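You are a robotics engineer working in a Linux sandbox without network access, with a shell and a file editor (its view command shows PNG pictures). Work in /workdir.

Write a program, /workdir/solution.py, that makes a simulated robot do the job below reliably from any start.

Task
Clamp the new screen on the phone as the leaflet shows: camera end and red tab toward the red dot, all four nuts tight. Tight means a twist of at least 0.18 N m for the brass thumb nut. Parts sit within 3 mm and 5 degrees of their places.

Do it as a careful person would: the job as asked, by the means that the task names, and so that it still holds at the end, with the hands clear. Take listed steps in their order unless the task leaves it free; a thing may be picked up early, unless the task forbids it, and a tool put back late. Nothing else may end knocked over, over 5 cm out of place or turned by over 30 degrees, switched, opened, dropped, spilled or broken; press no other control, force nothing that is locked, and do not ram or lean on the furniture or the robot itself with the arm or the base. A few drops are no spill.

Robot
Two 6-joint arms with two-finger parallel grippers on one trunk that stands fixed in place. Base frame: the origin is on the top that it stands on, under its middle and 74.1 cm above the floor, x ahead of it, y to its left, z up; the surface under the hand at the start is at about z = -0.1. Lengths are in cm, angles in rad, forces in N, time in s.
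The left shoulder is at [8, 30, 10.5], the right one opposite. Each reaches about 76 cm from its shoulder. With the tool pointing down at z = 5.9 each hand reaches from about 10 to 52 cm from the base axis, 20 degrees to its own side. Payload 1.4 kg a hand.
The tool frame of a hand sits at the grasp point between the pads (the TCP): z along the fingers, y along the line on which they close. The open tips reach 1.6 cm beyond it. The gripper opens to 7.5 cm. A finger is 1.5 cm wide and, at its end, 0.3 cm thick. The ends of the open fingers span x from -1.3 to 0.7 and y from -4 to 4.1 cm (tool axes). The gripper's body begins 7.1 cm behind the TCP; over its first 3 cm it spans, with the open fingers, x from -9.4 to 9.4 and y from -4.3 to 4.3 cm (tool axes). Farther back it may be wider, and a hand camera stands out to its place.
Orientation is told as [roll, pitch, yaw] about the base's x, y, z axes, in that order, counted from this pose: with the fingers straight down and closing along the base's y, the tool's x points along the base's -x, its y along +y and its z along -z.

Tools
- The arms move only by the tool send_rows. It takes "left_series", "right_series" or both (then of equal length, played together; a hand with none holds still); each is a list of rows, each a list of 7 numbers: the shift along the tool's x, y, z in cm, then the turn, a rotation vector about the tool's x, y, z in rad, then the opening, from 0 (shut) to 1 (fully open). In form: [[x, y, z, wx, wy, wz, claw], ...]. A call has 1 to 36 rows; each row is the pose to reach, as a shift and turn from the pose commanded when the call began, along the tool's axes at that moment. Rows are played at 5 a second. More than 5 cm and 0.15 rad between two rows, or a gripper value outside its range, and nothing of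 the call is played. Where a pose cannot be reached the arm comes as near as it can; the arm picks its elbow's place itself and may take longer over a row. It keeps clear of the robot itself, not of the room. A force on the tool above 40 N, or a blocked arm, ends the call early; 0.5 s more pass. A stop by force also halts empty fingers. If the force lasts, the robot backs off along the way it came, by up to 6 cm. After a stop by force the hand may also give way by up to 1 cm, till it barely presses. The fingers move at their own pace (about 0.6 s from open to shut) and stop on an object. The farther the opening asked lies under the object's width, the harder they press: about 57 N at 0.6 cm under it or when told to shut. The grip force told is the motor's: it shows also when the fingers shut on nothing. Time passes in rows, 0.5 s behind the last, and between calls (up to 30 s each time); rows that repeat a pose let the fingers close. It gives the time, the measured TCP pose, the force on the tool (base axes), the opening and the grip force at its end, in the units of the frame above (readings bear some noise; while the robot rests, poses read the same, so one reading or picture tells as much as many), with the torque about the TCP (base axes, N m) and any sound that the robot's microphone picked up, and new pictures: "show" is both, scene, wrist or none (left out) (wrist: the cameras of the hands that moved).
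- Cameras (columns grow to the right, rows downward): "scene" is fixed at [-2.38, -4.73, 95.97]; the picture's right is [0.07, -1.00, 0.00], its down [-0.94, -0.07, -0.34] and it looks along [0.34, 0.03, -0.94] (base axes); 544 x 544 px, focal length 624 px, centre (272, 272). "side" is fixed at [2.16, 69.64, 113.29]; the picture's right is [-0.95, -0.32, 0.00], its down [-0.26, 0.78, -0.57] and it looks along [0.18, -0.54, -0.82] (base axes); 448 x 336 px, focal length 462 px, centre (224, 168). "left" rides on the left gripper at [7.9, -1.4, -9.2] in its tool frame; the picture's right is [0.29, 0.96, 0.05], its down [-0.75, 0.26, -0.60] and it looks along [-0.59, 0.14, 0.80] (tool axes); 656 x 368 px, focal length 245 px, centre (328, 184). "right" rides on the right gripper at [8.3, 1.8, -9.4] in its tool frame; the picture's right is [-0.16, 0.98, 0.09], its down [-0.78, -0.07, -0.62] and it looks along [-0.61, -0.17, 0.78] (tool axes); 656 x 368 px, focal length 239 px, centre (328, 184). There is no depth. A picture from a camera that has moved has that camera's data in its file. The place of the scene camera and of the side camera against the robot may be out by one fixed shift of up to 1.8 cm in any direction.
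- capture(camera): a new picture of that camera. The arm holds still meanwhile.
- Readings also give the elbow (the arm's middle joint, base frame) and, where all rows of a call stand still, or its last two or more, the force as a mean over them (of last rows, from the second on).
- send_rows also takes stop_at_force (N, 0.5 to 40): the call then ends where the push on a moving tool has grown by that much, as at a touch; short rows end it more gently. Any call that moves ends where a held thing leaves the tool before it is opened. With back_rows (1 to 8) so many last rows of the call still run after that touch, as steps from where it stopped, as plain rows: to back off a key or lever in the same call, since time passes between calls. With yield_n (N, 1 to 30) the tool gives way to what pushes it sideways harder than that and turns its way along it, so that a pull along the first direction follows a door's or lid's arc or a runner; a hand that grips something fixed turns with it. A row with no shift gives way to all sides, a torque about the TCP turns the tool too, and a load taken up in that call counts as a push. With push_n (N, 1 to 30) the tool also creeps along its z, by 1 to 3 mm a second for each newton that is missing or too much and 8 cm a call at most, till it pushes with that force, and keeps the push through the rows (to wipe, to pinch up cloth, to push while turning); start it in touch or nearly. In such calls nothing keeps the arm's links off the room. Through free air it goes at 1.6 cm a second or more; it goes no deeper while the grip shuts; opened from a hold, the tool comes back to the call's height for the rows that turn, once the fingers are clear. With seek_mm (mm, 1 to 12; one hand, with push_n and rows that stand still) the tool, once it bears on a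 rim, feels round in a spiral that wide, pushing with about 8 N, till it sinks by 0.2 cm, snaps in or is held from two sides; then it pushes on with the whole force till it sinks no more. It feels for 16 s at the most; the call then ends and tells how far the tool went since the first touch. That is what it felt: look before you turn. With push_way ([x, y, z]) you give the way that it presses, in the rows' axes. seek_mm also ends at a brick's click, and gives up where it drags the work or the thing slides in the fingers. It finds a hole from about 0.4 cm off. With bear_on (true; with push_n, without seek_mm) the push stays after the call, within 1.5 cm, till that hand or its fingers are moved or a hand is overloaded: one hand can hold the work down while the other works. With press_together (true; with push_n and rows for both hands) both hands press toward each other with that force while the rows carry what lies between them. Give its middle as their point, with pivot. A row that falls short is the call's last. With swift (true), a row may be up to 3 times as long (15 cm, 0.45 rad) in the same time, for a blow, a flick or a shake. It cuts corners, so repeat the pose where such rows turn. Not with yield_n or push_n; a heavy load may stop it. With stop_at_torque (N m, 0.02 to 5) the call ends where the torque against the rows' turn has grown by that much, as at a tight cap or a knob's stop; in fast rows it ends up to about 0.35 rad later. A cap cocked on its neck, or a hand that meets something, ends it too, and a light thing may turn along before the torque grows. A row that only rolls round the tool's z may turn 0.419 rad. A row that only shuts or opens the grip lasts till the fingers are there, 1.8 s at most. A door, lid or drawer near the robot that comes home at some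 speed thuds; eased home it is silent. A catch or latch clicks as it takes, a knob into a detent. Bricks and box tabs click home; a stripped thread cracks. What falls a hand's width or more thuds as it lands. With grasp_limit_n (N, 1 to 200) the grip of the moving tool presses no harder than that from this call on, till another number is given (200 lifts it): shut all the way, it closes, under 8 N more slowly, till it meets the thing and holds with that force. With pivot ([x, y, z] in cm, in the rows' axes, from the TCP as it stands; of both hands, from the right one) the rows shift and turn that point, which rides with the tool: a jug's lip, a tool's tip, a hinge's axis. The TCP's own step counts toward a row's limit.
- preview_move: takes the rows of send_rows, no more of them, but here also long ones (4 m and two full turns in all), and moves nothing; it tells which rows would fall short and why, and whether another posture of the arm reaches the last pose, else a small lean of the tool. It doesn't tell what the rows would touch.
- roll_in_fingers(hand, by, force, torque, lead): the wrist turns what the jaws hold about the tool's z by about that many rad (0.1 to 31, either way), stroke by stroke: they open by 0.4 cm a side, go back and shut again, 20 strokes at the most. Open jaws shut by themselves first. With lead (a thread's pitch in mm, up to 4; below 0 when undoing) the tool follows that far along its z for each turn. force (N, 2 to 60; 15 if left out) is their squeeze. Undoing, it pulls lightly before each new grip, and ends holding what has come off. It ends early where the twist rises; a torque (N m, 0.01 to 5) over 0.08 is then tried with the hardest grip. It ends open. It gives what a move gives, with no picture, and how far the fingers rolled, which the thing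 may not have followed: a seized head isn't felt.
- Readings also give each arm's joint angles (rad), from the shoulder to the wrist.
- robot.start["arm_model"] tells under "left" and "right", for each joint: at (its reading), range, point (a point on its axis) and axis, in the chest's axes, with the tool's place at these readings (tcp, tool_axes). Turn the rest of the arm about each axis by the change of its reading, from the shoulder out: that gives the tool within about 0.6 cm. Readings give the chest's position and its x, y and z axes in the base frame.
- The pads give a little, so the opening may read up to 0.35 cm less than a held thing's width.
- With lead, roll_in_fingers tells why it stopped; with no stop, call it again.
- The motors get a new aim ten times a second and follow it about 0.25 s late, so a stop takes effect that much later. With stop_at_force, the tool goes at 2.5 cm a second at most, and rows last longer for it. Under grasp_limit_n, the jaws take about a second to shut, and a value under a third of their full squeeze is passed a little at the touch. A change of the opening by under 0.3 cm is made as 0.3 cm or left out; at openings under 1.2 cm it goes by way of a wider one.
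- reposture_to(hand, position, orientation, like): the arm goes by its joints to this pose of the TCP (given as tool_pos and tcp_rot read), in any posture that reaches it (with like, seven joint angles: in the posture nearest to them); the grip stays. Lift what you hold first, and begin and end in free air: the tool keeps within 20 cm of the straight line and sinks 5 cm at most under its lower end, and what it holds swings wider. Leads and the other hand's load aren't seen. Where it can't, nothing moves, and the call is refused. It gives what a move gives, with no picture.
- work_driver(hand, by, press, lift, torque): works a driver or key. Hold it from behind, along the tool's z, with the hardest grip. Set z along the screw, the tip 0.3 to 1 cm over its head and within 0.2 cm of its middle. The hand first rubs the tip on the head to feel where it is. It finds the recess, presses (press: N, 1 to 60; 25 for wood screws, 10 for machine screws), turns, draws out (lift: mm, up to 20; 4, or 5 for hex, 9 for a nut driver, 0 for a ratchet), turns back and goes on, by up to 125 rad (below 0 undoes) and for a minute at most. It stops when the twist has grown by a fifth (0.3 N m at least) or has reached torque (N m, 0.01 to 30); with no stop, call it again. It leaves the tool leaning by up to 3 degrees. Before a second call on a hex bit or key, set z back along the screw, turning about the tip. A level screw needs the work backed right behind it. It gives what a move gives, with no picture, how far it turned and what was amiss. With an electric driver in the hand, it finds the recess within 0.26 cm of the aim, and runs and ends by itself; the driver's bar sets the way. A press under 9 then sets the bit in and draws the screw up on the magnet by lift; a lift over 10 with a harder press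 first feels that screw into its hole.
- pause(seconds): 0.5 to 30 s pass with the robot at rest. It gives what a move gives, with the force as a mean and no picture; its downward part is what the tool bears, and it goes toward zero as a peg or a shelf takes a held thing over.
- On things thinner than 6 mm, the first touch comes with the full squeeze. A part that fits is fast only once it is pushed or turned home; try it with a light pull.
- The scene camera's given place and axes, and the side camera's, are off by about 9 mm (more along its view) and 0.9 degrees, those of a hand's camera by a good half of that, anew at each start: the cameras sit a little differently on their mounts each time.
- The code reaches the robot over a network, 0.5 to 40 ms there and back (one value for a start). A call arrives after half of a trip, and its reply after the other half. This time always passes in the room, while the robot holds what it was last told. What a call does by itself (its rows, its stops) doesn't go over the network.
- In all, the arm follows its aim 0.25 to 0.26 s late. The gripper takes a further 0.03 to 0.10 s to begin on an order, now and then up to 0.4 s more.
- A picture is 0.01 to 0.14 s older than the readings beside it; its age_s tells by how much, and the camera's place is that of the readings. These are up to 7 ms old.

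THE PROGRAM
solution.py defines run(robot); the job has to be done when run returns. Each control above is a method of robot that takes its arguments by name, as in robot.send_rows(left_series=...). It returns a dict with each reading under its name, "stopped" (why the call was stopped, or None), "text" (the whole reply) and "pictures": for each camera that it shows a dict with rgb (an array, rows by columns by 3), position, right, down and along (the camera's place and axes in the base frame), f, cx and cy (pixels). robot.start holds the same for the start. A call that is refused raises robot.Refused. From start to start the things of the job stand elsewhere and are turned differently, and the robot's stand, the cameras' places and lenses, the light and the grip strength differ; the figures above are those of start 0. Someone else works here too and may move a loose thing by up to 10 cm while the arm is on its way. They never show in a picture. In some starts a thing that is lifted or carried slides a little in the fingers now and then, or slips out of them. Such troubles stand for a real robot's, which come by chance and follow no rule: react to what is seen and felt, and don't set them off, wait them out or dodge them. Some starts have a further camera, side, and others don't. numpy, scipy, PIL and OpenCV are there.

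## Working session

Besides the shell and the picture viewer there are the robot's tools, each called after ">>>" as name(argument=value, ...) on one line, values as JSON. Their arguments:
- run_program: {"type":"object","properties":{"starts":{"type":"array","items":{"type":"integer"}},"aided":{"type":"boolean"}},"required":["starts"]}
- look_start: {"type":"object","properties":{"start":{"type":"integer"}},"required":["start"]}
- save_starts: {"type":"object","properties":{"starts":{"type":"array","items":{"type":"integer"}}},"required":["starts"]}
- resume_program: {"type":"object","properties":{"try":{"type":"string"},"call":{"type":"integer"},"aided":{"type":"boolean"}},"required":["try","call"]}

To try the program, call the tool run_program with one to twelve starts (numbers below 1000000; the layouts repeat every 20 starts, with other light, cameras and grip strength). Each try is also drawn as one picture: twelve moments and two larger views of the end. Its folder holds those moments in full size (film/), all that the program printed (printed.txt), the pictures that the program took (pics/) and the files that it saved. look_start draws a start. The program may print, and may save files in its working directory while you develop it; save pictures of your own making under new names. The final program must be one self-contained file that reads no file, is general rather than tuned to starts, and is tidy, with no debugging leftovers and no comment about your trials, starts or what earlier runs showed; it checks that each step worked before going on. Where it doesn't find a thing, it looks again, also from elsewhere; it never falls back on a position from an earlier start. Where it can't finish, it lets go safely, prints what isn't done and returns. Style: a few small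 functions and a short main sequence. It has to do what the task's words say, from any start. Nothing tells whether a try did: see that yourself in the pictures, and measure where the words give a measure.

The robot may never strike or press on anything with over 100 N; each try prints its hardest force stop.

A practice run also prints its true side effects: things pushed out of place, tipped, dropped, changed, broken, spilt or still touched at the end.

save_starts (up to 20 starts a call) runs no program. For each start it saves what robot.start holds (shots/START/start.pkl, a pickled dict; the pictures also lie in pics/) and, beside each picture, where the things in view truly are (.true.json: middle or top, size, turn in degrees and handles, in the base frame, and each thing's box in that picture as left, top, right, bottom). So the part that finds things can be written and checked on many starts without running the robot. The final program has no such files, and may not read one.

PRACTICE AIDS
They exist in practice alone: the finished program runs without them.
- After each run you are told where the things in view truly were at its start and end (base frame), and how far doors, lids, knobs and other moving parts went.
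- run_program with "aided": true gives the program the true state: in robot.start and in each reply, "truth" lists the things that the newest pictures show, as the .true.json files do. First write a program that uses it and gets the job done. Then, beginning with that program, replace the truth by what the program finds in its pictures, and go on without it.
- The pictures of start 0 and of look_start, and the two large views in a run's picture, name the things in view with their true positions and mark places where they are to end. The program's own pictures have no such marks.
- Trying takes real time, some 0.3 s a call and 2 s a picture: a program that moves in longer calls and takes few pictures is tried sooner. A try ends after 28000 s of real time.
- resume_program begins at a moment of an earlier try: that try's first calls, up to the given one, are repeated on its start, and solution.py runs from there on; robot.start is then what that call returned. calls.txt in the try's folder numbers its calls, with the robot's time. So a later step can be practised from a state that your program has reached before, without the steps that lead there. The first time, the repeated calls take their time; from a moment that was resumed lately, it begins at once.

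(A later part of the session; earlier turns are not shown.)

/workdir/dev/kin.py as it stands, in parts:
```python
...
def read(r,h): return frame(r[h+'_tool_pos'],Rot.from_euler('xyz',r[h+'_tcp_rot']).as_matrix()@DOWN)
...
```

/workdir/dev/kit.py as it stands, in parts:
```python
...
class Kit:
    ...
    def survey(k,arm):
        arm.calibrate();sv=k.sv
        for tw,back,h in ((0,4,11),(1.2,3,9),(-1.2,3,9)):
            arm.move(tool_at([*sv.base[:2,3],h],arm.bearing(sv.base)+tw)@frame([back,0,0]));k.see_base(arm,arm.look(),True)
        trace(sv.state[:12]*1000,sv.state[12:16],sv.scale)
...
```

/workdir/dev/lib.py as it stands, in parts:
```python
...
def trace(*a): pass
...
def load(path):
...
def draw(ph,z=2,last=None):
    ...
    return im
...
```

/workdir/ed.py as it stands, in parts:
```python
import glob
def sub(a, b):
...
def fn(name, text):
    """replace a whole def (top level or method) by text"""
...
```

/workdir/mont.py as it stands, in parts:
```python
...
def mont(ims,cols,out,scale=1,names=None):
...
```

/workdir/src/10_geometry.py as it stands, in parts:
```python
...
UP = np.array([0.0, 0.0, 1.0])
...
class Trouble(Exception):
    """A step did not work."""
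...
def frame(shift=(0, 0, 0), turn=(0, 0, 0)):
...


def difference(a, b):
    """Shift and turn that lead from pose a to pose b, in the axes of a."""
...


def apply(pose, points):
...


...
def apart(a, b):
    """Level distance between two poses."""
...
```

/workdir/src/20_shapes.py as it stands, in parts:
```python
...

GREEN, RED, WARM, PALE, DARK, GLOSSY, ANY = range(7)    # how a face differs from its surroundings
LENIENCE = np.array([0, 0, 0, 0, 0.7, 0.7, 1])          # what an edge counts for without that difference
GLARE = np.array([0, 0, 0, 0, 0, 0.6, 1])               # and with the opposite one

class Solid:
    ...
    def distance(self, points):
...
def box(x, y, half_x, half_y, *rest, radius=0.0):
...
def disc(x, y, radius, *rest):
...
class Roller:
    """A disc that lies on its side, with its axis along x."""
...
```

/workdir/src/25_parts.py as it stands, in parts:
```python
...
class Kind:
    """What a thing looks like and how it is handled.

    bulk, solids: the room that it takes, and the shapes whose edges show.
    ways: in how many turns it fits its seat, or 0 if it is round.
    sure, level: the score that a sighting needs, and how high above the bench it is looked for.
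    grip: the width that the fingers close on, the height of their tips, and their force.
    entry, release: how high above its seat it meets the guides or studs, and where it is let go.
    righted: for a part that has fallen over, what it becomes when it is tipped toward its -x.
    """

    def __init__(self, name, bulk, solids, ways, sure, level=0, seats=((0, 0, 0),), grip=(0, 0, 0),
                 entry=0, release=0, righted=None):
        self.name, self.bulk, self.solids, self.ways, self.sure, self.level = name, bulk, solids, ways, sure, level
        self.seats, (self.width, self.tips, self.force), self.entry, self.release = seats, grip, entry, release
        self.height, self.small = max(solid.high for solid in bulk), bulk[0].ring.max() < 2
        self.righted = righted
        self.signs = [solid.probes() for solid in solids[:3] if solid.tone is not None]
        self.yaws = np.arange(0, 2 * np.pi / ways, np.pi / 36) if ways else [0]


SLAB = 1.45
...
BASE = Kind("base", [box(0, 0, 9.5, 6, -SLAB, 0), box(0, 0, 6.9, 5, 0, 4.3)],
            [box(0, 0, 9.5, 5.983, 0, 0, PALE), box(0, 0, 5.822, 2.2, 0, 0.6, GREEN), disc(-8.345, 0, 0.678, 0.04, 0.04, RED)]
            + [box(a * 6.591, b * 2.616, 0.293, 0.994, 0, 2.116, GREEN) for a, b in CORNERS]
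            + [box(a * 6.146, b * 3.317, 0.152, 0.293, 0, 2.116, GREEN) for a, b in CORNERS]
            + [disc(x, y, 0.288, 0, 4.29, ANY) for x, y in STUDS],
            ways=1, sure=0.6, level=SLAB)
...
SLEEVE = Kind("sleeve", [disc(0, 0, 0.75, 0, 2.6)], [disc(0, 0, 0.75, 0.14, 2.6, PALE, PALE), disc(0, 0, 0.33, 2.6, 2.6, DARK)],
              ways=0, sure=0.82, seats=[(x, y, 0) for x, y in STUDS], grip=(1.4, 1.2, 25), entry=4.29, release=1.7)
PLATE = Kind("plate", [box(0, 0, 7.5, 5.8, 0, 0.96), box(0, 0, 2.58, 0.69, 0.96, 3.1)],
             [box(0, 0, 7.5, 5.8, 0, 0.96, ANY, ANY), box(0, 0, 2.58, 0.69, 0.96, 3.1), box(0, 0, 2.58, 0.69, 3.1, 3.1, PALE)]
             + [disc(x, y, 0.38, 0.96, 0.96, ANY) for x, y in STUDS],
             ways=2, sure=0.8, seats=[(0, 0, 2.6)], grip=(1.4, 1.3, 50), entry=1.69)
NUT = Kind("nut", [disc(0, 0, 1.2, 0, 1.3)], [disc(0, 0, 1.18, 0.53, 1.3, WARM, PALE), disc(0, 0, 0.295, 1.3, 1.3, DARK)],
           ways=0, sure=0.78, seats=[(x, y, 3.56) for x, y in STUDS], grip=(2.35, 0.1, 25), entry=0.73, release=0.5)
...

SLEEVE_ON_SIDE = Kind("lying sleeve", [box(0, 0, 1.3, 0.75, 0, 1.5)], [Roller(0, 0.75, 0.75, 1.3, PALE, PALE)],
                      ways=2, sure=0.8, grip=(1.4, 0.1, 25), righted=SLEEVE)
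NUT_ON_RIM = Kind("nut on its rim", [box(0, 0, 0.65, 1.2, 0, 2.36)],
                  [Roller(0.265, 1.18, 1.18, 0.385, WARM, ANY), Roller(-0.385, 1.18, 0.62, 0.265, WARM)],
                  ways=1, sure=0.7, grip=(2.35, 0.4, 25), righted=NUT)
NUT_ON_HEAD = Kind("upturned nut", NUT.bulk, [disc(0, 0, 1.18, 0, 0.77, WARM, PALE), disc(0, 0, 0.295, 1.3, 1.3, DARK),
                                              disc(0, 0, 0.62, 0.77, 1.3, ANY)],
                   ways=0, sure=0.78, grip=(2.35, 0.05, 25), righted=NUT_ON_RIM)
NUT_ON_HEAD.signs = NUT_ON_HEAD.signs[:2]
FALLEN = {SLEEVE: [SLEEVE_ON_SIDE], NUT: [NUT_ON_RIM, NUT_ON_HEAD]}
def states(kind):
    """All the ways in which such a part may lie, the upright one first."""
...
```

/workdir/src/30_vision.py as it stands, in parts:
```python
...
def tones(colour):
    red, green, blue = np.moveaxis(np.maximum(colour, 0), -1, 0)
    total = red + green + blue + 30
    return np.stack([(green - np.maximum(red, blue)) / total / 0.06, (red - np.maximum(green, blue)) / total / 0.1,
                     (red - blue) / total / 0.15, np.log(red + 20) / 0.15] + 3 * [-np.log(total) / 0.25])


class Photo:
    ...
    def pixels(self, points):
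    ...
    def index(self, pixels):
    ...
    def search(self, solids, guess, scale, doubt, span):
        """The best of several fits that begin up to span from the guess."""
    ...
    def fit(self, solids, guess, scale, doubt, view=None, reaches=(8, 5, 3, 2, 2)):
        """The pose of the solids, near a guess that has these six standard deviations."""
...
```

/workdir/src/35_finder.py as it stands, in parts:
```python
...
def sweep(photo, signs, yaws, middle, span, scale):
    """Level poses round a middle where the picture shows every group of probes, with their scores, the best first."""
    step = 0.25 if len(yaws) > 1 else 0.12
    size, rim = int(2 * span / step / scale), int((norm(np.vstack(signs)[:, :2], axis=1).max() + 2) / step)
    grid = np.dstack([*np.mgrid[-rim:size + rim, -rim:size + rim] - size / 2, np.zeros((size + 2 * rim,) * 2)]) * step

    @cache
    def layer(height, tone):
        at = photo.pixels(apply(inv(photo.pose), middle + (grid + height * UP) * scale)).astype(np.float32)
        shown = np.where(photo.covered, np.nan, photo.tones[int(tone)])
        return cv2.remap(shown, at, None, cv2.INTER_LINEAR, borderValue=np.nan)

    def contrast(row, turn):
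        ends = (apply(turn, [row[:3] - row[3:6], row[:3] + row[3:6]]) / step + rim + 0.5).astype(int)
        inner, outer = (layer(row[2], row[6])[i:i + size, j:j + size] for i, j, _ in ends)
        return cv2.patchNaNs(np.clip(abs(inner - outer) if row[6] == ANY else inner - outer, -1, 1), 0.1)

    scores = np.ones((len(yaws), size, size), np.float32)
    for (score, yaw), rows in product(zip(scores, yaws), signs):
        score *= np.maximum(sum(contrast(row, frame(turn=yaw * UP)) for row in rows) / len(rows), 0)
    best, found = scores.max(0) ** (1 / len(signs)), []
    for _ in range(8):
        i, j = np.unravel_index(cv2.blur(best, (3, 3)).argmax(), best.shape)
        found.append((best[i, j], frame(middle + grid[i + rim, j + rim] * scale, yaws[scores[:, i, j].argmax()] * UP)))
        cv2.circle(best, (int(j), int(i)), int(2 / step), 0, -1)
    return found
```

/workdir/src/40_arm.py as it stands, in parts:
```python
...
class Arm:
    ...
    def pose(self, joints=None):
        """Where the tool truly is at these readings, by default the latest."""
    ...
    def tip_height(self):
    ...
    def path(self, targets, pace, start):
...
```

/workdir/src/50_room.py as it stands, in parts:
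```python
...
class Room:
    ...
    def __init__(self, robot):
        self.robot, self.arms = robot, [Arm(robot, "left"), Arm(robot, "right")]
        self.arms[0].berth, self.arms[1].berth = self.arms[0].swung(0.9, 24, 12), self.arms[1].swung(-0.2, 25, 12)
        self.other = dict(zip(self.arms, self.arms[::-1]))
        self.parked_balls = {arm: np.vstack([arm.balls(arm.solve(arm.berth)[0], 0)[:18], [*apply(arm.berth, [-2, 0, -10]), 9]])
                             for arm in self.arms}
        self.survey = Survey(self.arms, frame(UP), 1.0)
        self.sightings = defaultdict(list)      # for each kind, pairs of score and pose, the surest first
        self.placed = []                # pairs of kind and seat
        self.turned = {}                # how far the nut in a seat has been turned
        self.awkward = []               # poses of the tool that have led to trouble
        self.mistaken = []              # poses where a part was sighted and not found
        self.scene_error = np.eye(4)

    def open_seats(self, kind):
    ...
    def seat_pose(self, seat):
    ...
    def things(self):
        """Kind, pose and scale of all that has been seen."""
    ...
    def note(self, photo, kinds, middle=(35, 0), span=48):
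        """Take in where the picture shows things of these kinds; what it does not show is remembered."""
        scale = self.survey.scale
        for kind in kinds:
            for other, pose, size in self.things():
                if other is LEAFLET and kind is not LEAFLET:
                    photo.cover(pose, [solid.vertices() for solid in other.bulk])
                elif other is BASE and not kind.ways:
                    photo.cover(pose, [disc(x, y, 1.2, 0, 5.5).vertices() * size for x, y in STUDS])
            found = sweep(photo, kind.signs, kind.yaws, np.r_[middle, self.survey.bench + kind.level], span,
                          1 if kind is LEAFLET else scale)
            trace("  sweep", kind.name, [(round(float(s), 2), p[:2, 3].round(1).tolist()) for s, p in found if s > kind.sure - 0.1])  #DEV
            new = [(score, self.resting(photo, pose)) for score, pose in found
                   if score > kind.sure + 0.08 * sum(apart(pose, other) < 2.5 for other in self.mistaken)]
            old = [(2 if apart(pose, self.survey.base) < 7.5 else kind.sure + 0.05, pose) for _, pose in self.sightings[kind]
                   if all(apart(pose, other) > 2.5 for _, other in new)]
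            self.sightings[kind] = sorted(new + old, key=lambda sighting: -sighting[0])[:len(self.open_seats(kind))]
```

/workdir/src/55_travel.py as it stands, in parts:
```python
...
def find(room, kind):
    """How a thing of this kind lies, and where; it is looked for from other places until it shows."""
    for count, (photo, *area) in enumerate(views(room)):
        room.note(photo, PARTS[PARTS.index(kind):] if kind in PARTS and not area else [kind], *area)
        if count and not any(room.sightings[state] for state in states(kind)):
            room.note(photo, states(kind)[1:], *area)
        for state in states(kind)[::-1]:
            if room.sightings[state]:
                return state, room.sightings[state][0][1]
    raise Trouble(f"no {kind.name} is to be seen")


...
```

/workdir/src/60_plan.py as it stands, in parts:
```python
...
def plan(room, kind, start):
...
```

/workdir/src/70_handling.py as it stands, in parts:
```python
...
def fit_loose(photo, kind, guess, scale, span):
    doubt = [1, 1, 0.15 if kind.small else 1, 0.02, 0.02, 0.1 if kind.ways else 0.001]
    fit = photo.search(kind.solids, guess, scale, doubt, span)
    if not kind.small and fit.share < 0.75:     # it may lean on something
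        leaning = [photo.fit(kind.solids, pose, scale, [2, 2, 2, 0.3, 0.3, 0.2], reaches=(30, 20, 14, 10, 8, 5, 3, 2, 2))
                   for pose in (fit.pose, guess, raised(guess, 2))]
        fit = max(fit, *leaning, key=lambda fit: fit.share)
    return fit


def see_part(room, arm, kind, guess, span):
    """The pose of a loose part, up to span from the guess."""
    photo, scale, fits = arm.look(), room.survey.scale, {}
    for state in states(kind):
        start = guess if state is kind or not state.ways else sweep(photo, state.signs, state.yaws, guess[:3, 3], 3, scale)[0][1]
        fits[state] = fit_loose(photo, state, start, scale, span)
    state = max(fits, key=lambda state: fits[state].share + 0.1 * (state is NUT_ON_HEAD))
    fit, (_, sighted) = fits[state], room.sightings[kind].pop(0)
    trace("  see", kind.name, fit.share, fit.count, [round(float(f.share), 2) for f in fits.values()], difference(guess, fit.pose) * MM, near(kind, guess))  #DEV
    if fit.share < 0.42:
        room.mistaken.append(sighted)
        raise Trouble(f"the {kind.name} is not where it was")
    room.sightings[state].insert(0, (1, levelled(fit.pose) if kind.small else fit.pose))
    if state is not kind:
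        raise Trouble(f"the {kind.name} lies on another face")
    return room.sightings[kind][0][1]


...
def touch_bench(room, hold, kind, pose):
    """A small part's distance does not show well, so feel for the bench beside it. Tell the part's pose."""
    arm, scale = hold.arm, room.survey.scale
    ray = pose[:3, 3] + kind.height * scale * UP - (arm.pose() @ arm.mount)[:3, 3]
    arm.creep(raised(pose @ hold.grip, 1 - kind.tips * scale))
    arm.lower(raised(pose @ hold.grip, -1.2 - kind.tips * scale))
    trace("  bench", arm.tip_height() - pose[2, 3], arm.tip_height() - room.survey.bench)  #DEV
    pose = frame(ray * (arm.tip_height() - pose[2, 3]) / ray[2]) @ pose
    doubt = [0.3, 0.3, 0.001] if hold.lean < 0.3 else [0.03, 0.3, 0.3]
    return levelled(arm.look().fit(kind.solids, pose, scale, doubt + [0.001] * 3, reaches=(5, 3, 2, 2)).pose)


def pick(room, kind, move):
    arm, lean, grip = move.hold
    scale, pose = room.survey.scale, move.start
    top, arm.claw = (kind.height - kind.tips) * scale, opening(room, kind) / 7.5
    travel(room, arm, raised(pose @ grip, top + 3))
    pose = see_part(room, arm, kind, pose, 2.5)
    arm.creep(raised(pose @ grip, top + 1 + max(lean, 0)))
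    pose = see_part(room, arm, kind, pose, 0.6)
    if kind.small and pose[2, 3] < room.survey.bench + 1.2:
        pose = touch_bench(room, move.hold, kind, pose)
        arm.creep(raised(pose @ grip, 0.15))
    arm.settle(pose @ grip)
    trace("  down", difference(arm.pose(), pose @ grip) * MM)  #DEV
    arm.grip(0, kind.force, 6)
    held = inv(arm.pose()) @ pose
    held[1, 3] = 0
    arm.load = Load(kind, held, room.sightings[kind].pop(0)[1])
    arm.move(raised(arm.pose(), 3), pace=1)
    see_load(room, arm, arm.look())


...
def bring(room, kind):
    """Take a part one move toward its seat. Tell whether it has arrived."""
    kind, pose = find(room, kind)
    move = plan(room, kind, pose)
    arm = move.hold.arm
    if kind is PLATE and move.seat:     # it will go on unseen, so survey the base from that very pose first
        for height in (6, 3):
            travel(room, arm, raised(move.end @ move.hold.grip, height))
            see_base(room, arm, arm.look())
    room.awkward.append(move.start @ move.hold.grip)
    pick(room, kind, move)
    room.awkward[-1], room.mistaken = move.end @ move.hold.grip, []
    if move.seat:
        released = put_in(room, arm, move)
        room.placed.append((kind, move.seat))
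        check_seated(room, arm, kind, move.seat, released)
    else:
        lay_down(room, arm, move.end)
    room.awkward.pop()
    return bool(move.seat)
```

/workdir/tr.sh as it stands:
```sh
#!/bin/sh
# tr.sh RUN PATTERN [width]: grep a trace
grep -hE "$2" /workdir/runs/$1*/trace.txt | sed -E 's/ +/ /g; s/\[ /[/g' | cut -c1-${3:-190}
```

```bash
cd /workdir && ./tr.sh 028_start62 'sweep.* nut.* \[\(|PLAN.* nut|see.* nut|TROUBLE|SEATED nut' 190 | awk '/PLAN nut/{f=1} f' | grep -v 'where it was' | awk '!/sweep|PLAN/ || !s[$3$4$5$6$7]++' | head -60
```

```text
[481 620s] PLAN nut 1.719 right 0 ([16.1, -20.7], 14, -0.7) ([17.3, 7.1], 39, 1.8) (-5.029, -4.623, 3.56)
[484 629s] see nut 0.799 60 [0.8, 0.33, 0.26] [-12.12 -5.61 0.48 -0.62 -4.26 0. ] [([15.8, -20.6, -0.1], 10.0, 0)]
[486 631s] see nut 0.719 53 [0.72, 0.26, 0.17] [-0.21 0.75 0.17 -0.02 0.08 0. ] [([15.8, -20.6, -0.1], 10.0, 0)]
[499 645s] TROUBLE DROP left the tool
[505 654s] sweep nut [(1.0, [51.9, -14.4]), (1.0, [16.0, -13.8]), (1.0, [38.1, -9.6]), (1.0, [45.7, -8.1])]
[505 654s] PLAN nut 5.438 right 0 ([51.9, -14.4], 49, -1.5) ([17.3, 7.1], 39, 1.2) (-5.029, -4.623, 3.56)
[507 658s] see nut 0.814 60 [0.81, 0.36, 0.47] [8.22 -11.46 -1.4 1.03 6.95 0. ] [([52.0, -15.0, -0.1], 40.0, 0)]
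[509 661s] see nut 0.597 48 [0.6, 0.29, 0.31] [1.68 -1.66 -1.88 4.48 4.35 -0. ] [([52.0, -15.0, -0.1], 40.0, 0)]
[525 679s] TROUBLE DROP left the tool
[531 687s] sweep nut [(1.0, [16.0, -13.8]), (1.0, [34.6, -3.5]), (1.0, [38.1, -9.6]), (1.0, [45.7, -8.1])]
[531 687s] PLAN nut 1.53 left 0 ([16.0, -13.8], 45, 0.6) ([16.4, 17.1], 17, 1.9) (-5.029, 4.623, 3.56)
[533 695s] see nut 0.29 34 [0.36, 0.27, 0.29] [0.81 -9.78 -0.3 -0.4 -2.39 0. ] [([15.8, -13.7, -0.1], 59.0, 0)]
[535 702s] PLAN nut 1.541 left 0 ([16.0, -13.8], 45, 0.2) ([16.4, 17.1], 17, 1.9) (-5.029, 4.623, 3.56)
[537 709s] see nut 0.371 31 [0.37, 0.22, 0.25] [2.84 -12.17 0.39 2. 0.75 0. ] [([15.8, -13.7, -0.1], 59.0, 0)]
[539 716s] sweep nut [(1.0, [34.6, -3.5]), (1.0, [16.1, -13.8]), (1.0, [38.1, -9.6]), (1.0, [45.7, -8.1])]
[539 716s] PLAN nut 1.348 left 0 ([34.6, -3.5], 44, 0.1) ([16.4, 17.1], 17, 1.9) (-5.029, 4.623, 3.56)
[541 722s] see nut 0.491 40 [0.49, 0.23, 0.22] [3.96 -10.89 1.61 3.05 -3.31 0. ] [([34.6, -3.6, -0.1], 146.0, 0)]
[543 724s] see nut 0.553 41 [0.55, 0.33, 0.14] [-1.16 -1.19 1.78 2.01 -2.98 0. ] [([34.6, -3.6, -0.1], 146.0, 0)]
[566 756s] SEATED nut 0.786 59 [0.25 -0.55 6.46] 0.009 [([16.7, 17.4, 5.8], 32.0, 0)]
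[567 756s] PLAN nut 1.896 left 0 ([16.0, -13.8], 45, 1.0) ([27.2, 18.0], 24, 1.8) (5.029, 4.623, 3.56)
[569 763s] see nut 0.402 32 [0.4, 0.25, 0.2] [-4.33 -5.97 0.36 1.19 -1.8 -0. ] [([15.8, -13.7, -0.1], 59.0, 0)]
[571 770s] PLAN nut 2.054 left 0 ([16.0, -13.8], 45, -0.2) ([27.2, 18.0], 24, 1.8) (5.029, 4.623, 3.56)
[573 777s] see nut 0.331 38 [0.38, 0.2, 0.33] [9.83 -10.36 -0.08 4.07 -0.5 0. ] [([15.8, -13.7, -0.1], 59.0, 0)]
[575 784s] PLAN nut 2.376 left 0 ([16.0, -13.8], 45, 1.3) ([27.2, 18.0], 24, 1.8) (5.029, 4.623, 3.56)
[577 792s] see nut 0.4 30 [0.4, 0.28, 0.16] [-8.95 -2.97 0.47 1.61 -0.95 0. ] [([15.8, -13.7, -0.1], 59.0, 0)]
[579 798s] PLAN nut 3.117 right 0 ([38.2, -9.5], 38, -0.2) ([17.3, 7.1], 39, 0.5) (-5.029, -4.623, 3.56)
[581 803s] see nut 0.728 57 [0.73, 0.33, 0.42] [-13.57 -6.94 -1.02 -0.59 3.35 -0. ] [([38.2, -9.8, -0.1], 55.0, 0)]
[583 805s] see nut 0.673 49 [0.67, 0.38, 0.33] [1. -0.82 -1.65 1.09 4.88 -0. ] [([38.2, -9.8, -0.1], 55.0, 0)]
[609 840s] TROUBLE the nut does not go in
[621 857s] PLAN nut 2.963 left 0 ([16.0, -13.8], 45, 1.7) ([27.1, 18.2], 24, 1.8) (5.029, 4.623, 3.56)
[623 864s] see nut 0.457 34 [0.46, 0.39, 0.28] [-9.05 1.97 0.45 -0.29 -2.14 -0. ] [([15.8, -13.7, -0.1], 59.0, 0)]
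[625 867s] see nut 0.396 39 [0.35, 0.4, 0.21] [-2.69 -0.73 0.09 -0.12 0.89 212.86] [([15.8, -13.7, -0.1], 59.0, 0)]
[627 874s] PLAN nut 3.063 left 0 ([16.0, -13.8], 45, -1.8) ([27.1, 18.2], 24, 1.8) (5.029, 4.623, 3.56)
[629 883s] see nut 0.439 35 [0.44, 0.3, 0.31] [15.4 3.88 0.58 0.38 -0.27 0. ] [([15.8, -13.7, -0.1], 59.0, 0)]
[631 886s] see nut 0.338 39 [0.39, 0.33, 0.34] [5.17 0.66 -0.21 1.06 -0.18 -0. ] [([15.8, -13.7, -0.1], 59.0, 0)]
[634 895s] PLAN nut 3.599 left 0 ([16.0, -13.8], 45, 0.6) ([27.1, 18.2], 24, 1.8) (5.029, 4.623, 3.56)
[636 902s] see nut 0.275 35 [0.33, 0.23, 0.28] [-0.6 -11.23 -0.38 0.66 -3.61 0. ] [([15.8, -13.7, -0.1], 59.0, 0)]
[638 909s] PLAN nut 3.758 left 0 ([37.9, -9.8], 51, -1.9) ([27.1, 18.2], 24, 1.8) (5.029, 4.623, 3.56)
[641 921s] see nut 0.749 55 [0.75, 0.3, 0.37] [15.52 9.03 2.67 2.94 -12.54 -0. ] [([38.0, -10.0, -0.1], 54.0, 0)]
[643 923s] see nut 0.525 41 [0.52, 0.3, 0.32] [-0.46 -0.26 1.78 1.76 -3.35 0. ] [([38.0, -10.0, -0.1], 54.0, 0)]
[674 966s] SEATED nut 0.828 61 [0.62 -0.52 5.68] 0.001 [([27.4, 18.4, 5.8], 55.0, 0)]
[675 966s] PLAN nut 3.618 left 0 ([16.0, -13.8], 45, 0.2) ([27.9, 8.0], 31, 1.8) (5.029, -4.623, 3.56)
[677 971s] see nut 0.427 33 [0.43, 0.21, 0.31] [2.5 -14.73 0.46 0.12 0.93 -0. ] [([15.8, -13.7, -0.1], 59.0, 0)]
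[679 974s] see nut 0.371 29 [0.37, 0.32, 0.26] [2.38 1.84 0.59 0.57 -2.22 -0. ] [([15.8, -13.7, -0.1], 59.0, 0)]
[681 981s] PLAN nut 3.898 left 0 ([16.0, -13.8], 45, 1.0) ([27.9, 8.0], 31, 1.8) (5.029, -4.623, 3.56)
[683 988s] see nut 0.217 25 [0.32, 0.28, 0.22] [-5.68 -8.92 -0.11 1.11 -0.76 -0. ] [([15.8, -13.7, -0.1], 59.0, 0)]
[685 995s] PLAN nut 4.275 left 0 ([16.0, -13.8], 45, -0.2) ([27.9, 8.0], 31, 1.8) (5.029, -4.623, 3.56)
[687 1002s] see nut 0.385 42 [0.35, 0.33, 0.38] [10.59 -11.72 -0.21 2.59 -0.48 0. ] [([15.8, -13.7, -0.1], 59.0, 0)]
[689 1009s] PLAN nut 7.076 right 0 ([45.7, -8.1], 45, 1.1) ([17.1, 7.1], 39, -0.1) (-5.029, -4.623, 3.56)
[691 1015s] see nut 0.595 48 [0.6, 0.33, 0.44] [-13.28 5.81 -1.24 -1.27 -0.89 -0. ] [([45.8, -8.6, -0.1], 93.0, 0)]
[693 1017s] see nut 0.709 51 [0.71, 0.31, 0.25] [-0.85 0.96 -0.98 -1.01 1.18 -0. ] [([45.8, -8.6, -0.1], 93.0, 0)]
[719 1047s] SEATED nut 0.752 57 [-0.04 -0. 5.93] 0.005 [([17.6, 7.4, 5.8], -38.0, 0)]
[722 1051s] sweep nut [(1.0, [16.0, -13.8])]
[722 1051s] PLAN nut 4.379 left 0 ([16.0, -13.8], 45, 1.3) ([27.9, 8.0], 31, 1.8) (5.029, -4.623, 3.56)
[724 1058s] see nut 0.373 30 [0.37, 0.23, 0.19] [-8.18 -3.16 0.46 1.02 -1.84 0. ] [([15.8, -13.7, -0.1], 59.0, 0)]
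[726 1065s] PLAN nut 4.543 left 0 ([16.0, -13.8], 45, -1.4) ([27.9, 8.0], 31, 1.8) (5.029, -4.623, 3.56)
[728 1073s] see nut 0.443 48 [0.51, 0.38, 0.44] [20.55 0.6 0.23 0.21 0.44 -0. ] [([15.8, -13.7, -0.1], 59.0, 0)]
[728 1073s] TROUBLE the nut lies on another face
[731 1081s] PLAN upturned nut 11.66 right -0.65 ([14.1, -14.7], 17, -0.7) ([22.3, -23.4], 18, 0.9) None
[733 1087s] see upturned nut 0.961 57 [0.96, 0.44, 0.42] [7.16 1.29 1.23 1.05 0.42 0. ] [([15.8, -13.7, -0.1], 59.0, 0)]
```

```bash
cd /workdir && D=runs/028_start62/dbg; ./mont.py v/a.png 4 1 $D/0533_l.jpg:480,130,860,480 $D/0569_l.jpg:480,130,860,480 $D/0679_l.jpg:480,130,860,480 $D/0733_r.jpg:480,130,860,480 runs/028_start65/dbg/0230_l.jpg:480,130,860,480 runs/028_start65/dbg/0234_l.jpg:480,130,860,480 runs/028_start65/dbg/0248_l.jpg:480,130,860,480 runs/028_start65/dbg/0252_l.jpg:480,130,860,480
```

```text
(no output)
```

View /workdir/v/a.png

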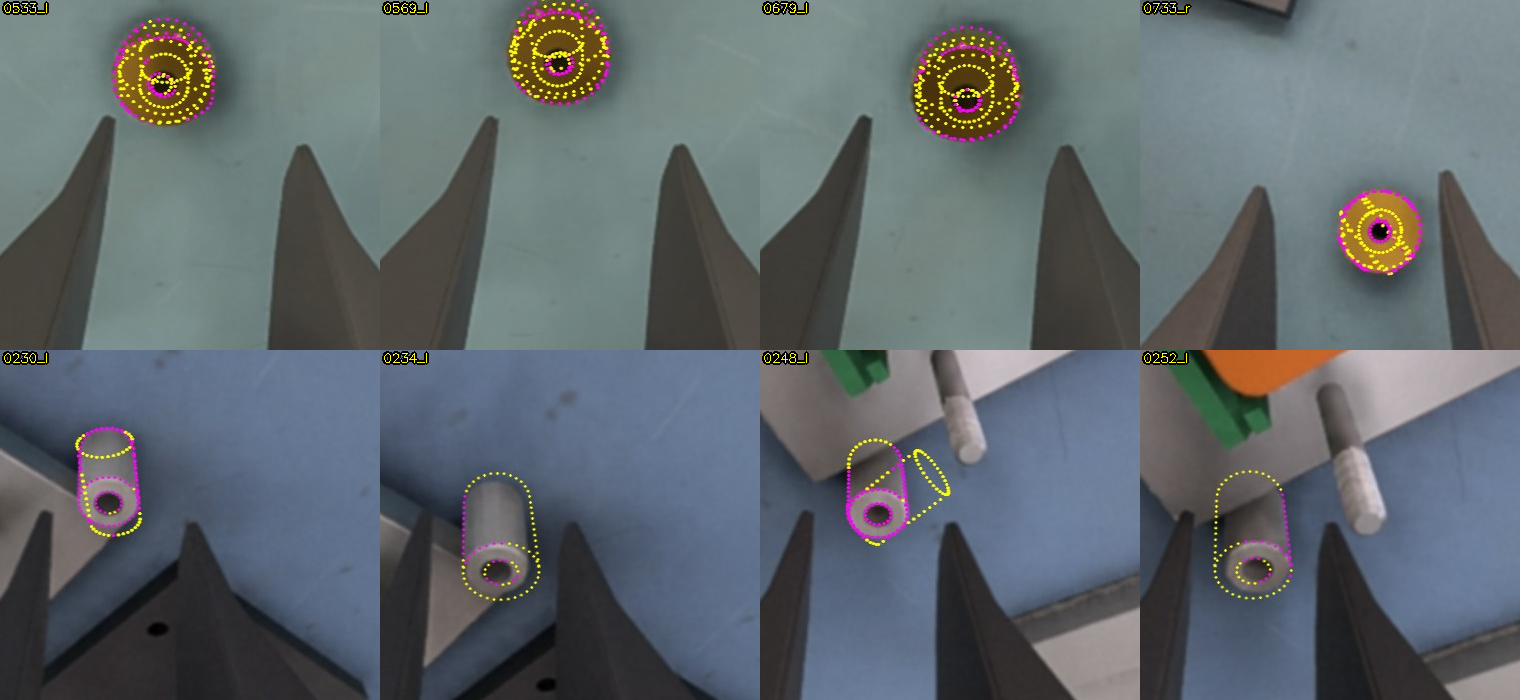

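```bash
cd /workdir && cat > dev/nutset.py <<'E'
exec(open('/workdir/dev/lib.py').read())
def cases(pats,rx):
  for run in sorted(sum((glob.glob(f'runs/{p}*') for p in pats),[])):
    for l in open(run+'/trace.txt'):
        if not re.search(rx,l): continue
        n=int(l[1:].split()[0]);ph=load(glob.glob(f'{run}/dbg/{n:04d}_?.pkl')[0]);st=ph.d['state'];sc=st[16];bench=st[14]-SLAB*sc
        m=re.findall(r'\[\((\[.*\]), (.*), (\d+)\)\]',l)
        if not m: continue
        c,yaw,tl=eval(','.join(m[0]))
        if norm(np.array(c[:2])-ph.tool[:2,3])>4: continue
        yield run[5:8]+'_'+run[14:]+'/'+str(n),ph,sc,bench,c,yaw,tl
E
cat > /tmp/a.py <<'E'
exec(open('/workdir/dev/nutset.py').read())
bore=disc(0, 0, 0.295, 1.3, 1.3, DARK)
V={'now':(NUT.solids,.15),'z.4':(NUT.solids,.4),'warm':([disc(0,0,1.18,.53,1.3,WARM,WARM),bore],.15),'warm.4':([disc(0,0,1.18,.53,1.3,WARM,WARM),bore],.4),'any.4':([disc(0,0,1.18,.53,1.3,WARM,ANY),bore],.4),'1.14':([disc(0,0,1.14,.53,1.3,WARM,ANY),bore],.4),'1.14/.15':([disc(0,0,1.14,.53,1.3,WARM,ANY),bore],.15),'b.32':([disc(0,0,1.16,.53,1.25,WARM,ANY),disc(0, 0, 0.31, 1.3, 1.3, DARK)],.3)}
R=[];ims=[];Z=[]
for name,ph,sc,bench,c,yaw,tl in cases(['026','027','028'],r'see nut \d'):
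    if tl>10: continue
    g=frame([*c[:2],bench]);F=[ph.search(s,g,sc,[1,1,z,.02,.02,.001],1.5) for s,z in V.values()]
    R.append([f.share for f in F]);Z.append([f.pose[2,3]-bench for f in F])
    if name in('028_62/533','028_62/679','028_62/683','027_45/318'):
        for k in (0,4):
            ph.marks=[];s,z=list(V.values())[k];f=ph.fit(s,F[k].pose,sc,[1,1,.01,.001,.001,.001],reaches=(2,))
            x,y=ph.pixels(apply(inv(ph.pose)@f.pose,[[0,0,1]]))[0].astype(int);ims.append(draw(ph,4)[4*y-170:4*y+170,4*x-170:4*x+170])
R=np.array(R);print(len(R))
for k,v in enumerate(V): print(v,np.percentile(R[:,k],[0,3,10,25,50]),np.percentile(np.array(Z)[:,k],[5,50,95]))
mont(ims,4,'v/a.png')
E
time python3 /tmp/a.py
```

```text
164
now [0.098 0.217 0.404 0.642 0.737] [-0.107  0.038  0.19 ]
z.4 [0.094 0.471 0.7   0.732 0.744] [-0.233  0.098  0.89 ]
warm [0.092 0.312 0.431 0.711 0.841] [-0.116  0.033  0.211]
warm.4 [0.092 0.43  0.789 0.833 0.879] [-0.246  0.096  0.865]
any.4 [0.138 0.734 0.806 0.851 0.886] [-0.254  0.097  0.909]
1.14 [0.129 0.716 0.779 0.823 0.867] [0.036 0.409 1.291]
1.14/.15 [0.129 0.305 0.355 0.474 0.733] [0.005 0.091 0.233]
b.32 [0.139 0.436 0.772 0.825 0.88 ] [-0.037  0.264  0.935]
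real	0m57.615s
user	0m56.986s
sys	0m0.176s
```

View /workdir/v/a.png

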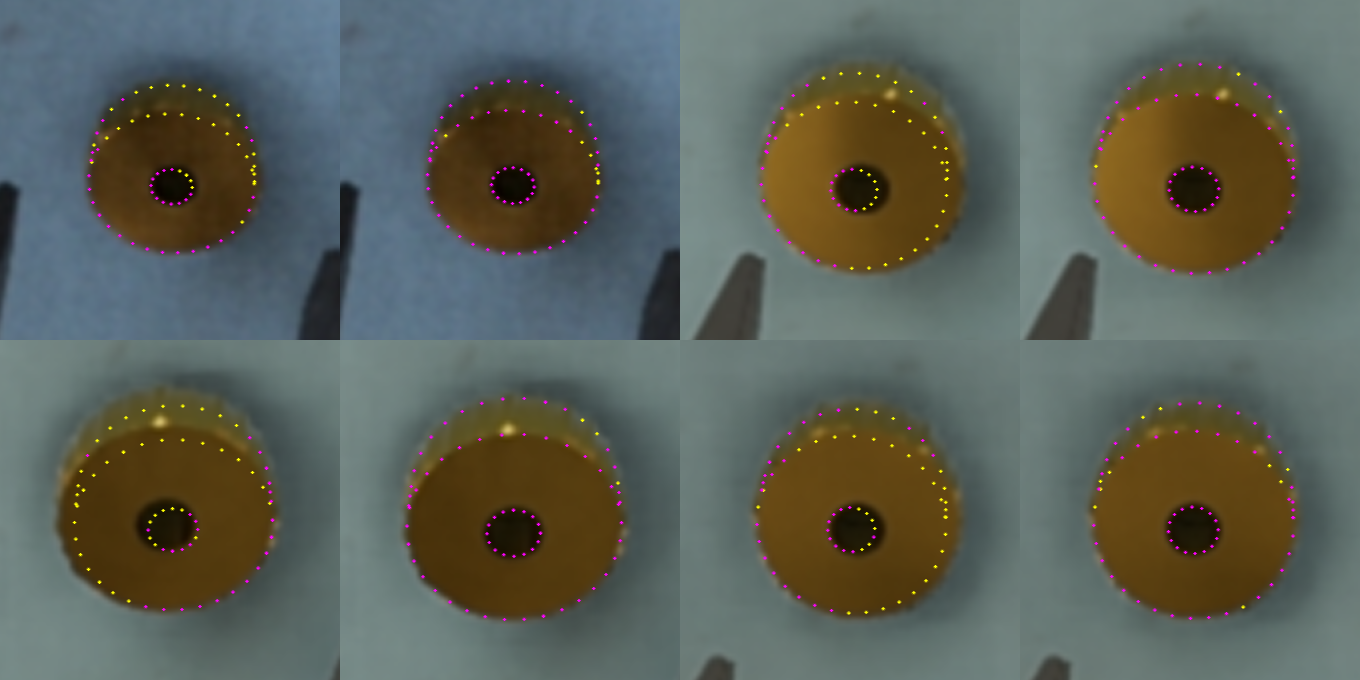

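```bash
cd /workdir && ./tr.sh 028_start65 '.' 270 | grep -B5 -m3 'out of reach' | grep -v sweep; ./tr.sh 028_start65 'out of reach, app|row 23' 250 | tail -5; echo; ./tr.sh 028_start63 'see|TROUBLE|PLAN|  held|bench|laid|sink|SEATED' 170 | grep -B6 -E 'not held|not lie' ; ./tr.sh 028_start63 'see|TROUBLE|PLAN|laid' 190 | grep -A14 -m1 -B1 'another face'; for s in 62 63 65 67 68 71; do awk '/PLAN/{on=($4=="sleeve")} on&&/ sink /{printf "%.1f ", $4} on&&/SEATED/{printf "| "} /not lie/{printf "HANG "}' runs/028_start$s/trace.txt; echo; done
```

```text
[370 533s] PLAN lying sleeve 9.112 left -0.65 ([-9.2, 8.5], 26, -1.1) ([10.6, 11.6], 19, 0.8) None
[370 533s] detour 2.649 1.5 [array([-15.34, 1.01, 10.39])]
[371 538s] mv l [13.22 38.2 11.68] lag [0 0 0 0 0 0] F [0.0, 1.3, 1.6] w 3.1 0.0 [('left hand out of reach, approached as far as the arm can', "row 8 (row 8: the arm would meet the robot's body; short by 1.0 cm and 0.07 rad)")]
[371 538s] TROUBLE the left arm was stopped (out of reach)
--
[378 545s] PLAN lying sleeve 11.112 left -0.65 ([-9.2, 8.5], 26, -1.1) ([10.6, 11.6], 19, 0.8) None
[378 545s] detour 2.647 1.5 [array([-10.6 , 7.45, 10.39])]
[379 550s] mv l [13.36 38.3 11.6 ] lag [0 0 0 0 0 0] F [0.0, 0.8, 2.0] w 3.1 0.0 [('left hand out of reach, approached as far as the arm can', "row 8 (row 8: the arm would meet the robot's body; short by 1.0 cm and 0.052 rad)")]
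[387 562s] mv l [13.25 38.34 11.6 ] lag [0 0 0 0 0 0] F [0.3, 0.7, 1.2] w 3.1 0.1 [('left hand out of reach, approached as far as the arm can', "row 7 (row 7: the arm would meet the robot's body; short by 0.3 cm and 0.017 rad)")]
[395 574s] mv l [13.28 38.31 11.71] lag [0 0 0 0 0 0] F [-0.6, 1.7, 1.4] w 3.1 0.1 [('left hand out of reach, approached as far as the arm can', "row 10 (row 10: the arm would meet the robot's body; short by 1.0 cm and 0.07 rad)")]
[403 587s] mv l [13.44 38.08 11.55] lag [0 0 0 0 0 0] F [0.1, 1.6, 1.6] w 3.1 0.0 [('left hand out of reach, approached as far as the arm can', "row 7 (row 7: the arm would meet the robot's body; short by 0.4 cm and 0.017 rad)")]
[410 594s] TROUBLE row 23 steps farther than a row can; nothing moved
[414 603s] mv l [12.92 38.17 11.43] lag [0 0 0 0 0 0] F [-0.1, 2.1, 0.8] w 3.1 0.0 [('left hand out of reach, approached as far as the arm can', "row 6 (row 6: the arm would meet the robot's body; short by 2.2 cm and 0.07 rad)")]

[257 372s] SEATED sleeve 0.564 68 [0.65 0.14 -0.5 ] 0.003 [([31.7, 0.6, 2.6], -43.0, 0)]
[258 372s] PLAN sleeve 13.234 left 0 ([34.2, 13.0], 33, 1.7) ([30.8, 10.7], 31, 1.5) (5.029, 4.623, 0)
[261 384s] see sleeve 0.718 73 [0.72, 0.34] [1.88 4.07 0.01 4.62 3.18 -0. ] [([34.3, 13.1, 1.1], 149.0, 0)]
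[263 386s] see sleeve 0.671 70 [0.67, 0.2] [-0.39 -0.08 -0.01 6.33 1.44 -0. ] [([34.3, 13.1, 1.1], 149.0, 0)]
[266 390s] bench 1.396 1.4
[272 396s] held 0.094 7 [-0.1 -0.15 -0. 0.1 -0.01 0. ] 0.0 [([34.7, 13.4, 1.1], 137.0, 0)]
[272 396s] TROUBLE the sleeve is not held well
--
[285 416s] bench -0.121 -0.096
[291 422s] held 0.617 31 [0.86 0. 0. -0.47 -0.11 -0. ] 1.408 [([34.3, 13.5, 3.7], 137.0, 0)]
[293 424s] held 0.505 27 [0.06 -0.02 0. -0.25 0.46 0. ] 1.408 [([31.2, 10.7, 9.0], 96.0, 1)]
[295 426s] held 0.519 28 [0.09 0.09 0. -0.04 0.13 -0. ] 1.408 [([31.3, 10.4, 7.7], 96.0, 1)]
[302 433s] sink 1.171 2.9
[310 442s] SEATED sleeve 0.715 65 [-1.25 0.09 28.84] 0.004 [([31.0, 10.6, 5.4], 108.0, 0)]
[310 442s] TROUBLE the sleeve does not lie in its seat
[479 655s] see nut 0.764 85 [0.74, 0.51, 0.76] [1.73 0.04 0.52 -1.42 -11.95 -0. ] []
[479 655s] TROUBLE the nut lies on another face
[482 658s] PLAN upturned nut 8.397 right -0.65 ([16.9, -18.4], 16, -0.4) ([28.6, -20.7], 24, 0.0) None
[484 663s] see upturned nut 0.914 80 [0.8, 0.46, 0.91] [-1.93 -0.57 1. -4.89 0.51 0. ] []
[486 665s] see upturned nut 0.834 73 [0.76, 0.38, 0.83] [-0.05 0.32 1.08 -3.3 1.67 0. ] []
[504 685s] laid 0.124
[509 691s] PLAN nut on its rim 20.602 right -0.65 ([28.5, -20.9], 24, 0.0) ([35.2, -30.0], 29, 0.0) None
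[511 695s] see nut on its rim 0.966 62 [0.97, 0.26, 0.53] [-20.07 -1.43 1.24 -2.42 -3.49 -0. ] [([26.9, -21.7, 0.4], 0.0, 0)]
[511 695s] TROUBLE the nut on its rim lies on another face
[513 698s] PLAN nut 1.107 right 0 ([26.6, -21.7], 22, 0.0) ([31.4, 0.8], 40, 1.8) (5.029, -4.623, 3.56)
[515 702s] see nut 0.822 61 [0.82, 0.54, 0.38] [1.03 -0.36 -0.3 -1.2 3.18 0. ] [([26.9, -21.7, 0.4], 0.0, 0)]
[517 704s] see nut 0.705 53 [0.71, 0.49, 0.28] [0.51 0.26 -0.66 -0.4 2.47 -0. ] [([26.9, -21.7, 0.4], 0.0, 0)]
[532 720s] TROUBLE DROP left the tool
[538 727s] PLAN nut 1.537 right 0 ([27.5, -15.6], 26, 0.2) ([20.7, 0.2], 34, 1.2) (-5.029, -4.623, 3.56)
[540 732s] see nut 0.839 60 [0.84, 0.35, 0.47] [1.43 0.79 -0.6 -0.28 2.44 0. ] [([27.8, -15.5, 0.4], 36.0, 0)]
[542 734s] see nut 0.736 53 [0.74, 0.43, 0.37] [-0.21 -0.66 -0.6 1.04 1.75 -0. ] [([27.8, -15.5, 0.4], 36.0, 0)]
HANG HANG -0.1 | 1.3 | -0.2 | -0.3 | HANG -0.0 | 
1.2 | 1.2 | 1.2 | HANG -0.1 | 1.3 | 
0.9 | -0.1 | 2.9 1.2 | 
1.0 | -0.0 | 0.0 | 
-0.0 | 0.7 | 0.9 | HANG -0.1 | 
1.0 | 1.4 | 
```

```bash
cd /workdir && cat runs/02[678]_*/trace.txt | awk '$3=="detour" && $4>0{printf "%.1f/%.1f ", $4,$5}'; echo; cat > /tmp/e.py <<'E'
import sys; sys.path.insert(0,'/workdir')
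from ed import *
sub("disc(0, 0, 1.18, 0.53, 1.3, WARM, PALE)","disc(0, 0, 1.18, 0.53, 1.3, WARM, ANY)")
sub("disc(0, 0, 1.18, 0, 0.77, WARM, PALE)","disc(0, 0, 1.18, 0, 0.77, WARM, ANY)")
sub("doubt = [1, 1, 0.15 if kind.small else 1, 0.02, 0.02, 0.1 if kind.ways else 0.001]",
    "doubt = [1, 1, 0.4, 0.02, 0.02, 0.35 if kind.ways else 0.001] if kind.small else [1, 1, 1, 0.02, 0.02, 0.1]")
sub('''GREEN, RED, WARM, PALE, DARK, GLOSSY, ANY = range(7)    # how a face differs from its surroundings
LENIENCE = np.array([0, 0, 0, 0, 0.7, 0.7, 1])          # what an edge counts for without that difference
GLARE = np.array([0, 0, 0, 0, 0, 0.6, 1])               # and with the opposite one''',
'''GREEN, RED, WARM, PALE, SHADED, DARK, GLOSSY, ANY = range(8)    # how a face differs from its surroundings
LENIENCE = np.array([0, 0, 0, 0, 0.7, 0.7, 0.7, 1])             # what an edge counts for without that difference
GLARE = np.array([0, 0, 0, 0, 0.6, 0, 0.6, 1])                  # and with the opposite one''')
sub("(red - blue) / total / 0.15, np.log(red + 20) / 0.15] + 3","(red - blue) / total / 0.15] + 2 * [np.log(red + 20) / 0.15] + 3")
sub('''[box(0, 0, 1.3, 0.75, 0, 1.5)], [Roller(0, 0.75, 0.75, 1.3, PALE, PALE)],
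                      ways=2, sure=0.8,''','''[box(0, 0, 1.3, 0.75, 0, 1.5)],
                      [Roller(0, 0.75, 0.75, 1.3, SHADED, ANY)] + [Roller(x, 0.75, 0.33, 0, DARK) for x in (-1.3, 1.3)],
                      ways=2, sure=0.88, marks=1,''')
sub("entry=0, release=0, righted=None):","entry=0, release=0, righted=None, marks=3):")
sub("for solid in solids[:3] if","for solid in solids[:marks] if")
sub("sure=0.78, grip=(2.35, 0.05, 25), righted=NUT_ON_RIM)\nNUT_ON_HEAD.signs = NUT_ON_HEAD.signs[:2]","sure=0.78, marks=2, grip=(2.35, 0.05, 25), righted=NUT_ON_RIM)")
sub("    sure, level: the score that a sighting needs, and how high above the bench it is looked for.","    marks, sure, level: how many solids a sighting goes by, the score that it needs, and its height above the bench.")
sub('''        found.append((best[i, j], frame(middle + grid[i + rim, j + rim] * scale, yaws[scores[:, i, j].argmax()] * UP)))''',
'''        yaw = yaws[sum(np.roll(scores[:, i, j], k) / (1 + 3 * abs(k)) for k in range(-5, 6)).argmax()]
        found.append((best[i, j], frame(middle + grid[i + rim, j + rim] * scale, yaw * UP)))''')
fn('resting','''
    def resting(self, photo, kind, pose):
        """A pose on the bench, moved along its line of sight onto the base or the plate if these are in the way."""
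        ray = (photo.pose - pose)[:3, 3]
        steps = np.outer(np.arange(6, 0, -0.1), ray / ray[2])
        supports = [(other, place) for other, place, _ in self.things() if other in (BASE, PLATE) and other is not kind]
        supports += [(other, self.seat_pose(seat)) for other, seat in self.placed if not other.small]
        for step, (other, place) in product(steps, supports):
            if other.bulk[0].distance(apply(inv(place), [pose[:3, 3] + step]) / self.survey.scale) < -0.3:
                return frame(step) @ pose
        return pose
''')
s=open('/workdir/src/50_room.py').read()
a=s.index("            new = [(score, self.resting");
s=s[:a]+'''            new = [(score, self.resting(photo, kind, pose)) for score, pose in found if score > kind.sure and pose[0, 3] > -2]
            old = [(kind.sure + (0.3 if apart(pose, self.survey.base) < 7.5 else 0.05), pose) for _, pose in self.sightings[kind]
                   if all(apart(pose, other) > 2.5 for _, other in new)]
            rated = [(score - 0.04 * sum(apart(pose, other) < 2.5 for other in self.mistaken), pose) for score, pose in new + old]
            rated = sorted((sighting for sighting in rated if sighting[0] > kind.sure), key=lambda sighting: -sighting[0])
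            self.sightings[kind] = rated[:len(self.open_seats(kind))]


'''
open('/workdir/src/50_room.py','w').write(s)
sub("# poses where a part was sighted and not found","# poses where a part was sighted and could not be taken")
sub("    fit, (_, sighted) = fits[state], room.sightings[kind].pop(0)\n","    fit = fits[state]\n    room.sightings[kind].pop(0)\n")
sub("        room.mistaken.append(sighted)\n","")
sub("    move = plan(room, kind, pose)\n","    room.mistaken.append(pose)\n    move = plan(room, kind, pose)\n")
sub('''    raise Trouble(f"no {kind.name} is to be seen")''','''    room.mistaken = []
    raise Trouble(f"no {kind.name} is to be seen")''')
sub('''    pose = frame(ray * (arm.tip_height() - pose[2, 3]) / ray[2]) @ pose
''','''    if abs(arm.tip_height() - pose[2, 3]) < 0.9:      # or else a finger stands on something other than the part does
        pose = frame(ray * (arm.tip_height() - pose[2, 3]) / ray[2]) @ pose
''')
sub("    if kind.small and pose[2, 3] < room.survey.bench + 1.2:","    if kind.small:")
E
python3 /tmp/e.py
cat > /tmp/a.py <<'E'
exec(open('/workdir/dev/nutset.py').read())
ims=[]
for name,ph,sc,bench,c,yaw,tl in cases(['028'],r'see lying sleeve \d'):
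    if tl<60: continue
    g=frame([c[0]+.5,c[1]-.5,c[2]-.75*sc],(np.radians(yaw)+.2)*UP)
    f=fit_loose(ph,SLEEVE_ON_SIDE,g,sc,2.5);u=fit_loose(ph,SLEEVE,g,sc,2.5)
    print(name,round(f.share,2),round(u.share,2),difference(g,f.pose)[[0,1,2,5]])
R=[]
for name,ph,sc,bench,c,yaw,tl in cases(['026','027','028'],r'see (upturned )?nut( on its rim)? \d'):
    g=frame([*c[:2],bench]);F=[fit_loose(ph,k,g if not k.ways else sweep(ph,k.signs,k.yaws,g[:3,3],3,sc)[0][1],sc,1.5).share for k in states(NUT)]
    R.append((tl,name,*np.round(F,2).tolist()))
print(*[r for r in R if r[0]>20],sep='\n');print(*sorted([r for r in R if r[0]<20],key=lambda r:r[2]-max(r[3:]))[:4],sep='\n')
E
time python3 /tmp/a.py
```

```text
0.5/1.5 0.6/1.5 0.7/1.5 2.6/1.5 2.6/1.5 2.6/1.5 2.6/1.5 2.7/1.5 2.6/1.5 2.7/1.5 
028_62/276 0.26 0.21 [-0.611  1.879 -0.048  0.515]
028_62/278 0.26 0.18 [-0.937  0.371 -0.189 -0.263]
028_62/346 0.33 0.18 [ 0.181  0.469  0.1   -0.332]
028_62/348 0.29 0.18 [ 0.251  0.505  0.052 -0.249]
028_63/356 0.45 0.21 [ 0.116 -0.949  0.424  0.251]
028_63/358 0.37 0.26 [ 0.172 -0.95   0.207  0.102]
028_67/326 0.37 0.26 [-0.201 -1.798 -0.464 -0.221]
028_67/332 0.45 0.12 [-1.175  3.399  1.492  0.18 ]
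028_67/338 0.36 0.25 [-0.044 -2.254  0.144 -0.322]
028_67/356 0.34 0.09 [ 0.092 -1.399  0.133 -0.277]
028_68/326 0.44 0.22 [-0.887  0.511  0.115 -0.27 ]
028_68/332 0.43 0.26 [-0.849  0.616  0.147 -0.359]
028_68/338 0.44 0.29 [-0.866  0.634  0.129 -0.183]
028_71/232 0.37 0.2 [-0.968 -2.917  1.893  0.186]
028_71/238 0.3 0.19 [-0.374 -0.052 -0.187 -0.229]
028_71/244 0.33 0.12 [0.232 2.4   0.782 0.009]
028_71/250 0.4 0.14 [-1.067 -2.155  0.603 -0.28 ]
028_71/256 0.32 0.14 [-0.16   0.611 -0.008  0.282]
028_71/258 0.25 0.16 [1.238 0.406 0.15  0.338]
028_71/271 0.36 0.16 [-0.995 -2.368  0.502 -0.256]
028_71/277 0.28 0.16 [-0.301  0.168  0.063  0.514]
(180, '027_51/394', 0.72, 0.5, 0.74)
(180, '027_51/396', 0.71, 0.48, 0.69)
(180, '027_51/695', 0.9, 0.45, 0.68)
(180, '027_51/697', 0.79, 0.37, 0.77)
(0, '027_57/320', 0.14, 0.48, 0.45)
(0, '027_57/351', 0.15, 0.45, 0.24)
(0, '026_0/332', 0.5, 0.38, 0.13)
(0, '027_43/532', 0.81, 0.65, 0.43)/workdir/src/20_shapes.py:15: RuntimeWarning: invalid value encountered in divide
  self.along = np.c_[sides / lengths[:, None], 0 * lengths]

real	0m42.904s
user	0m42.811s
sys	0m0.199s
```

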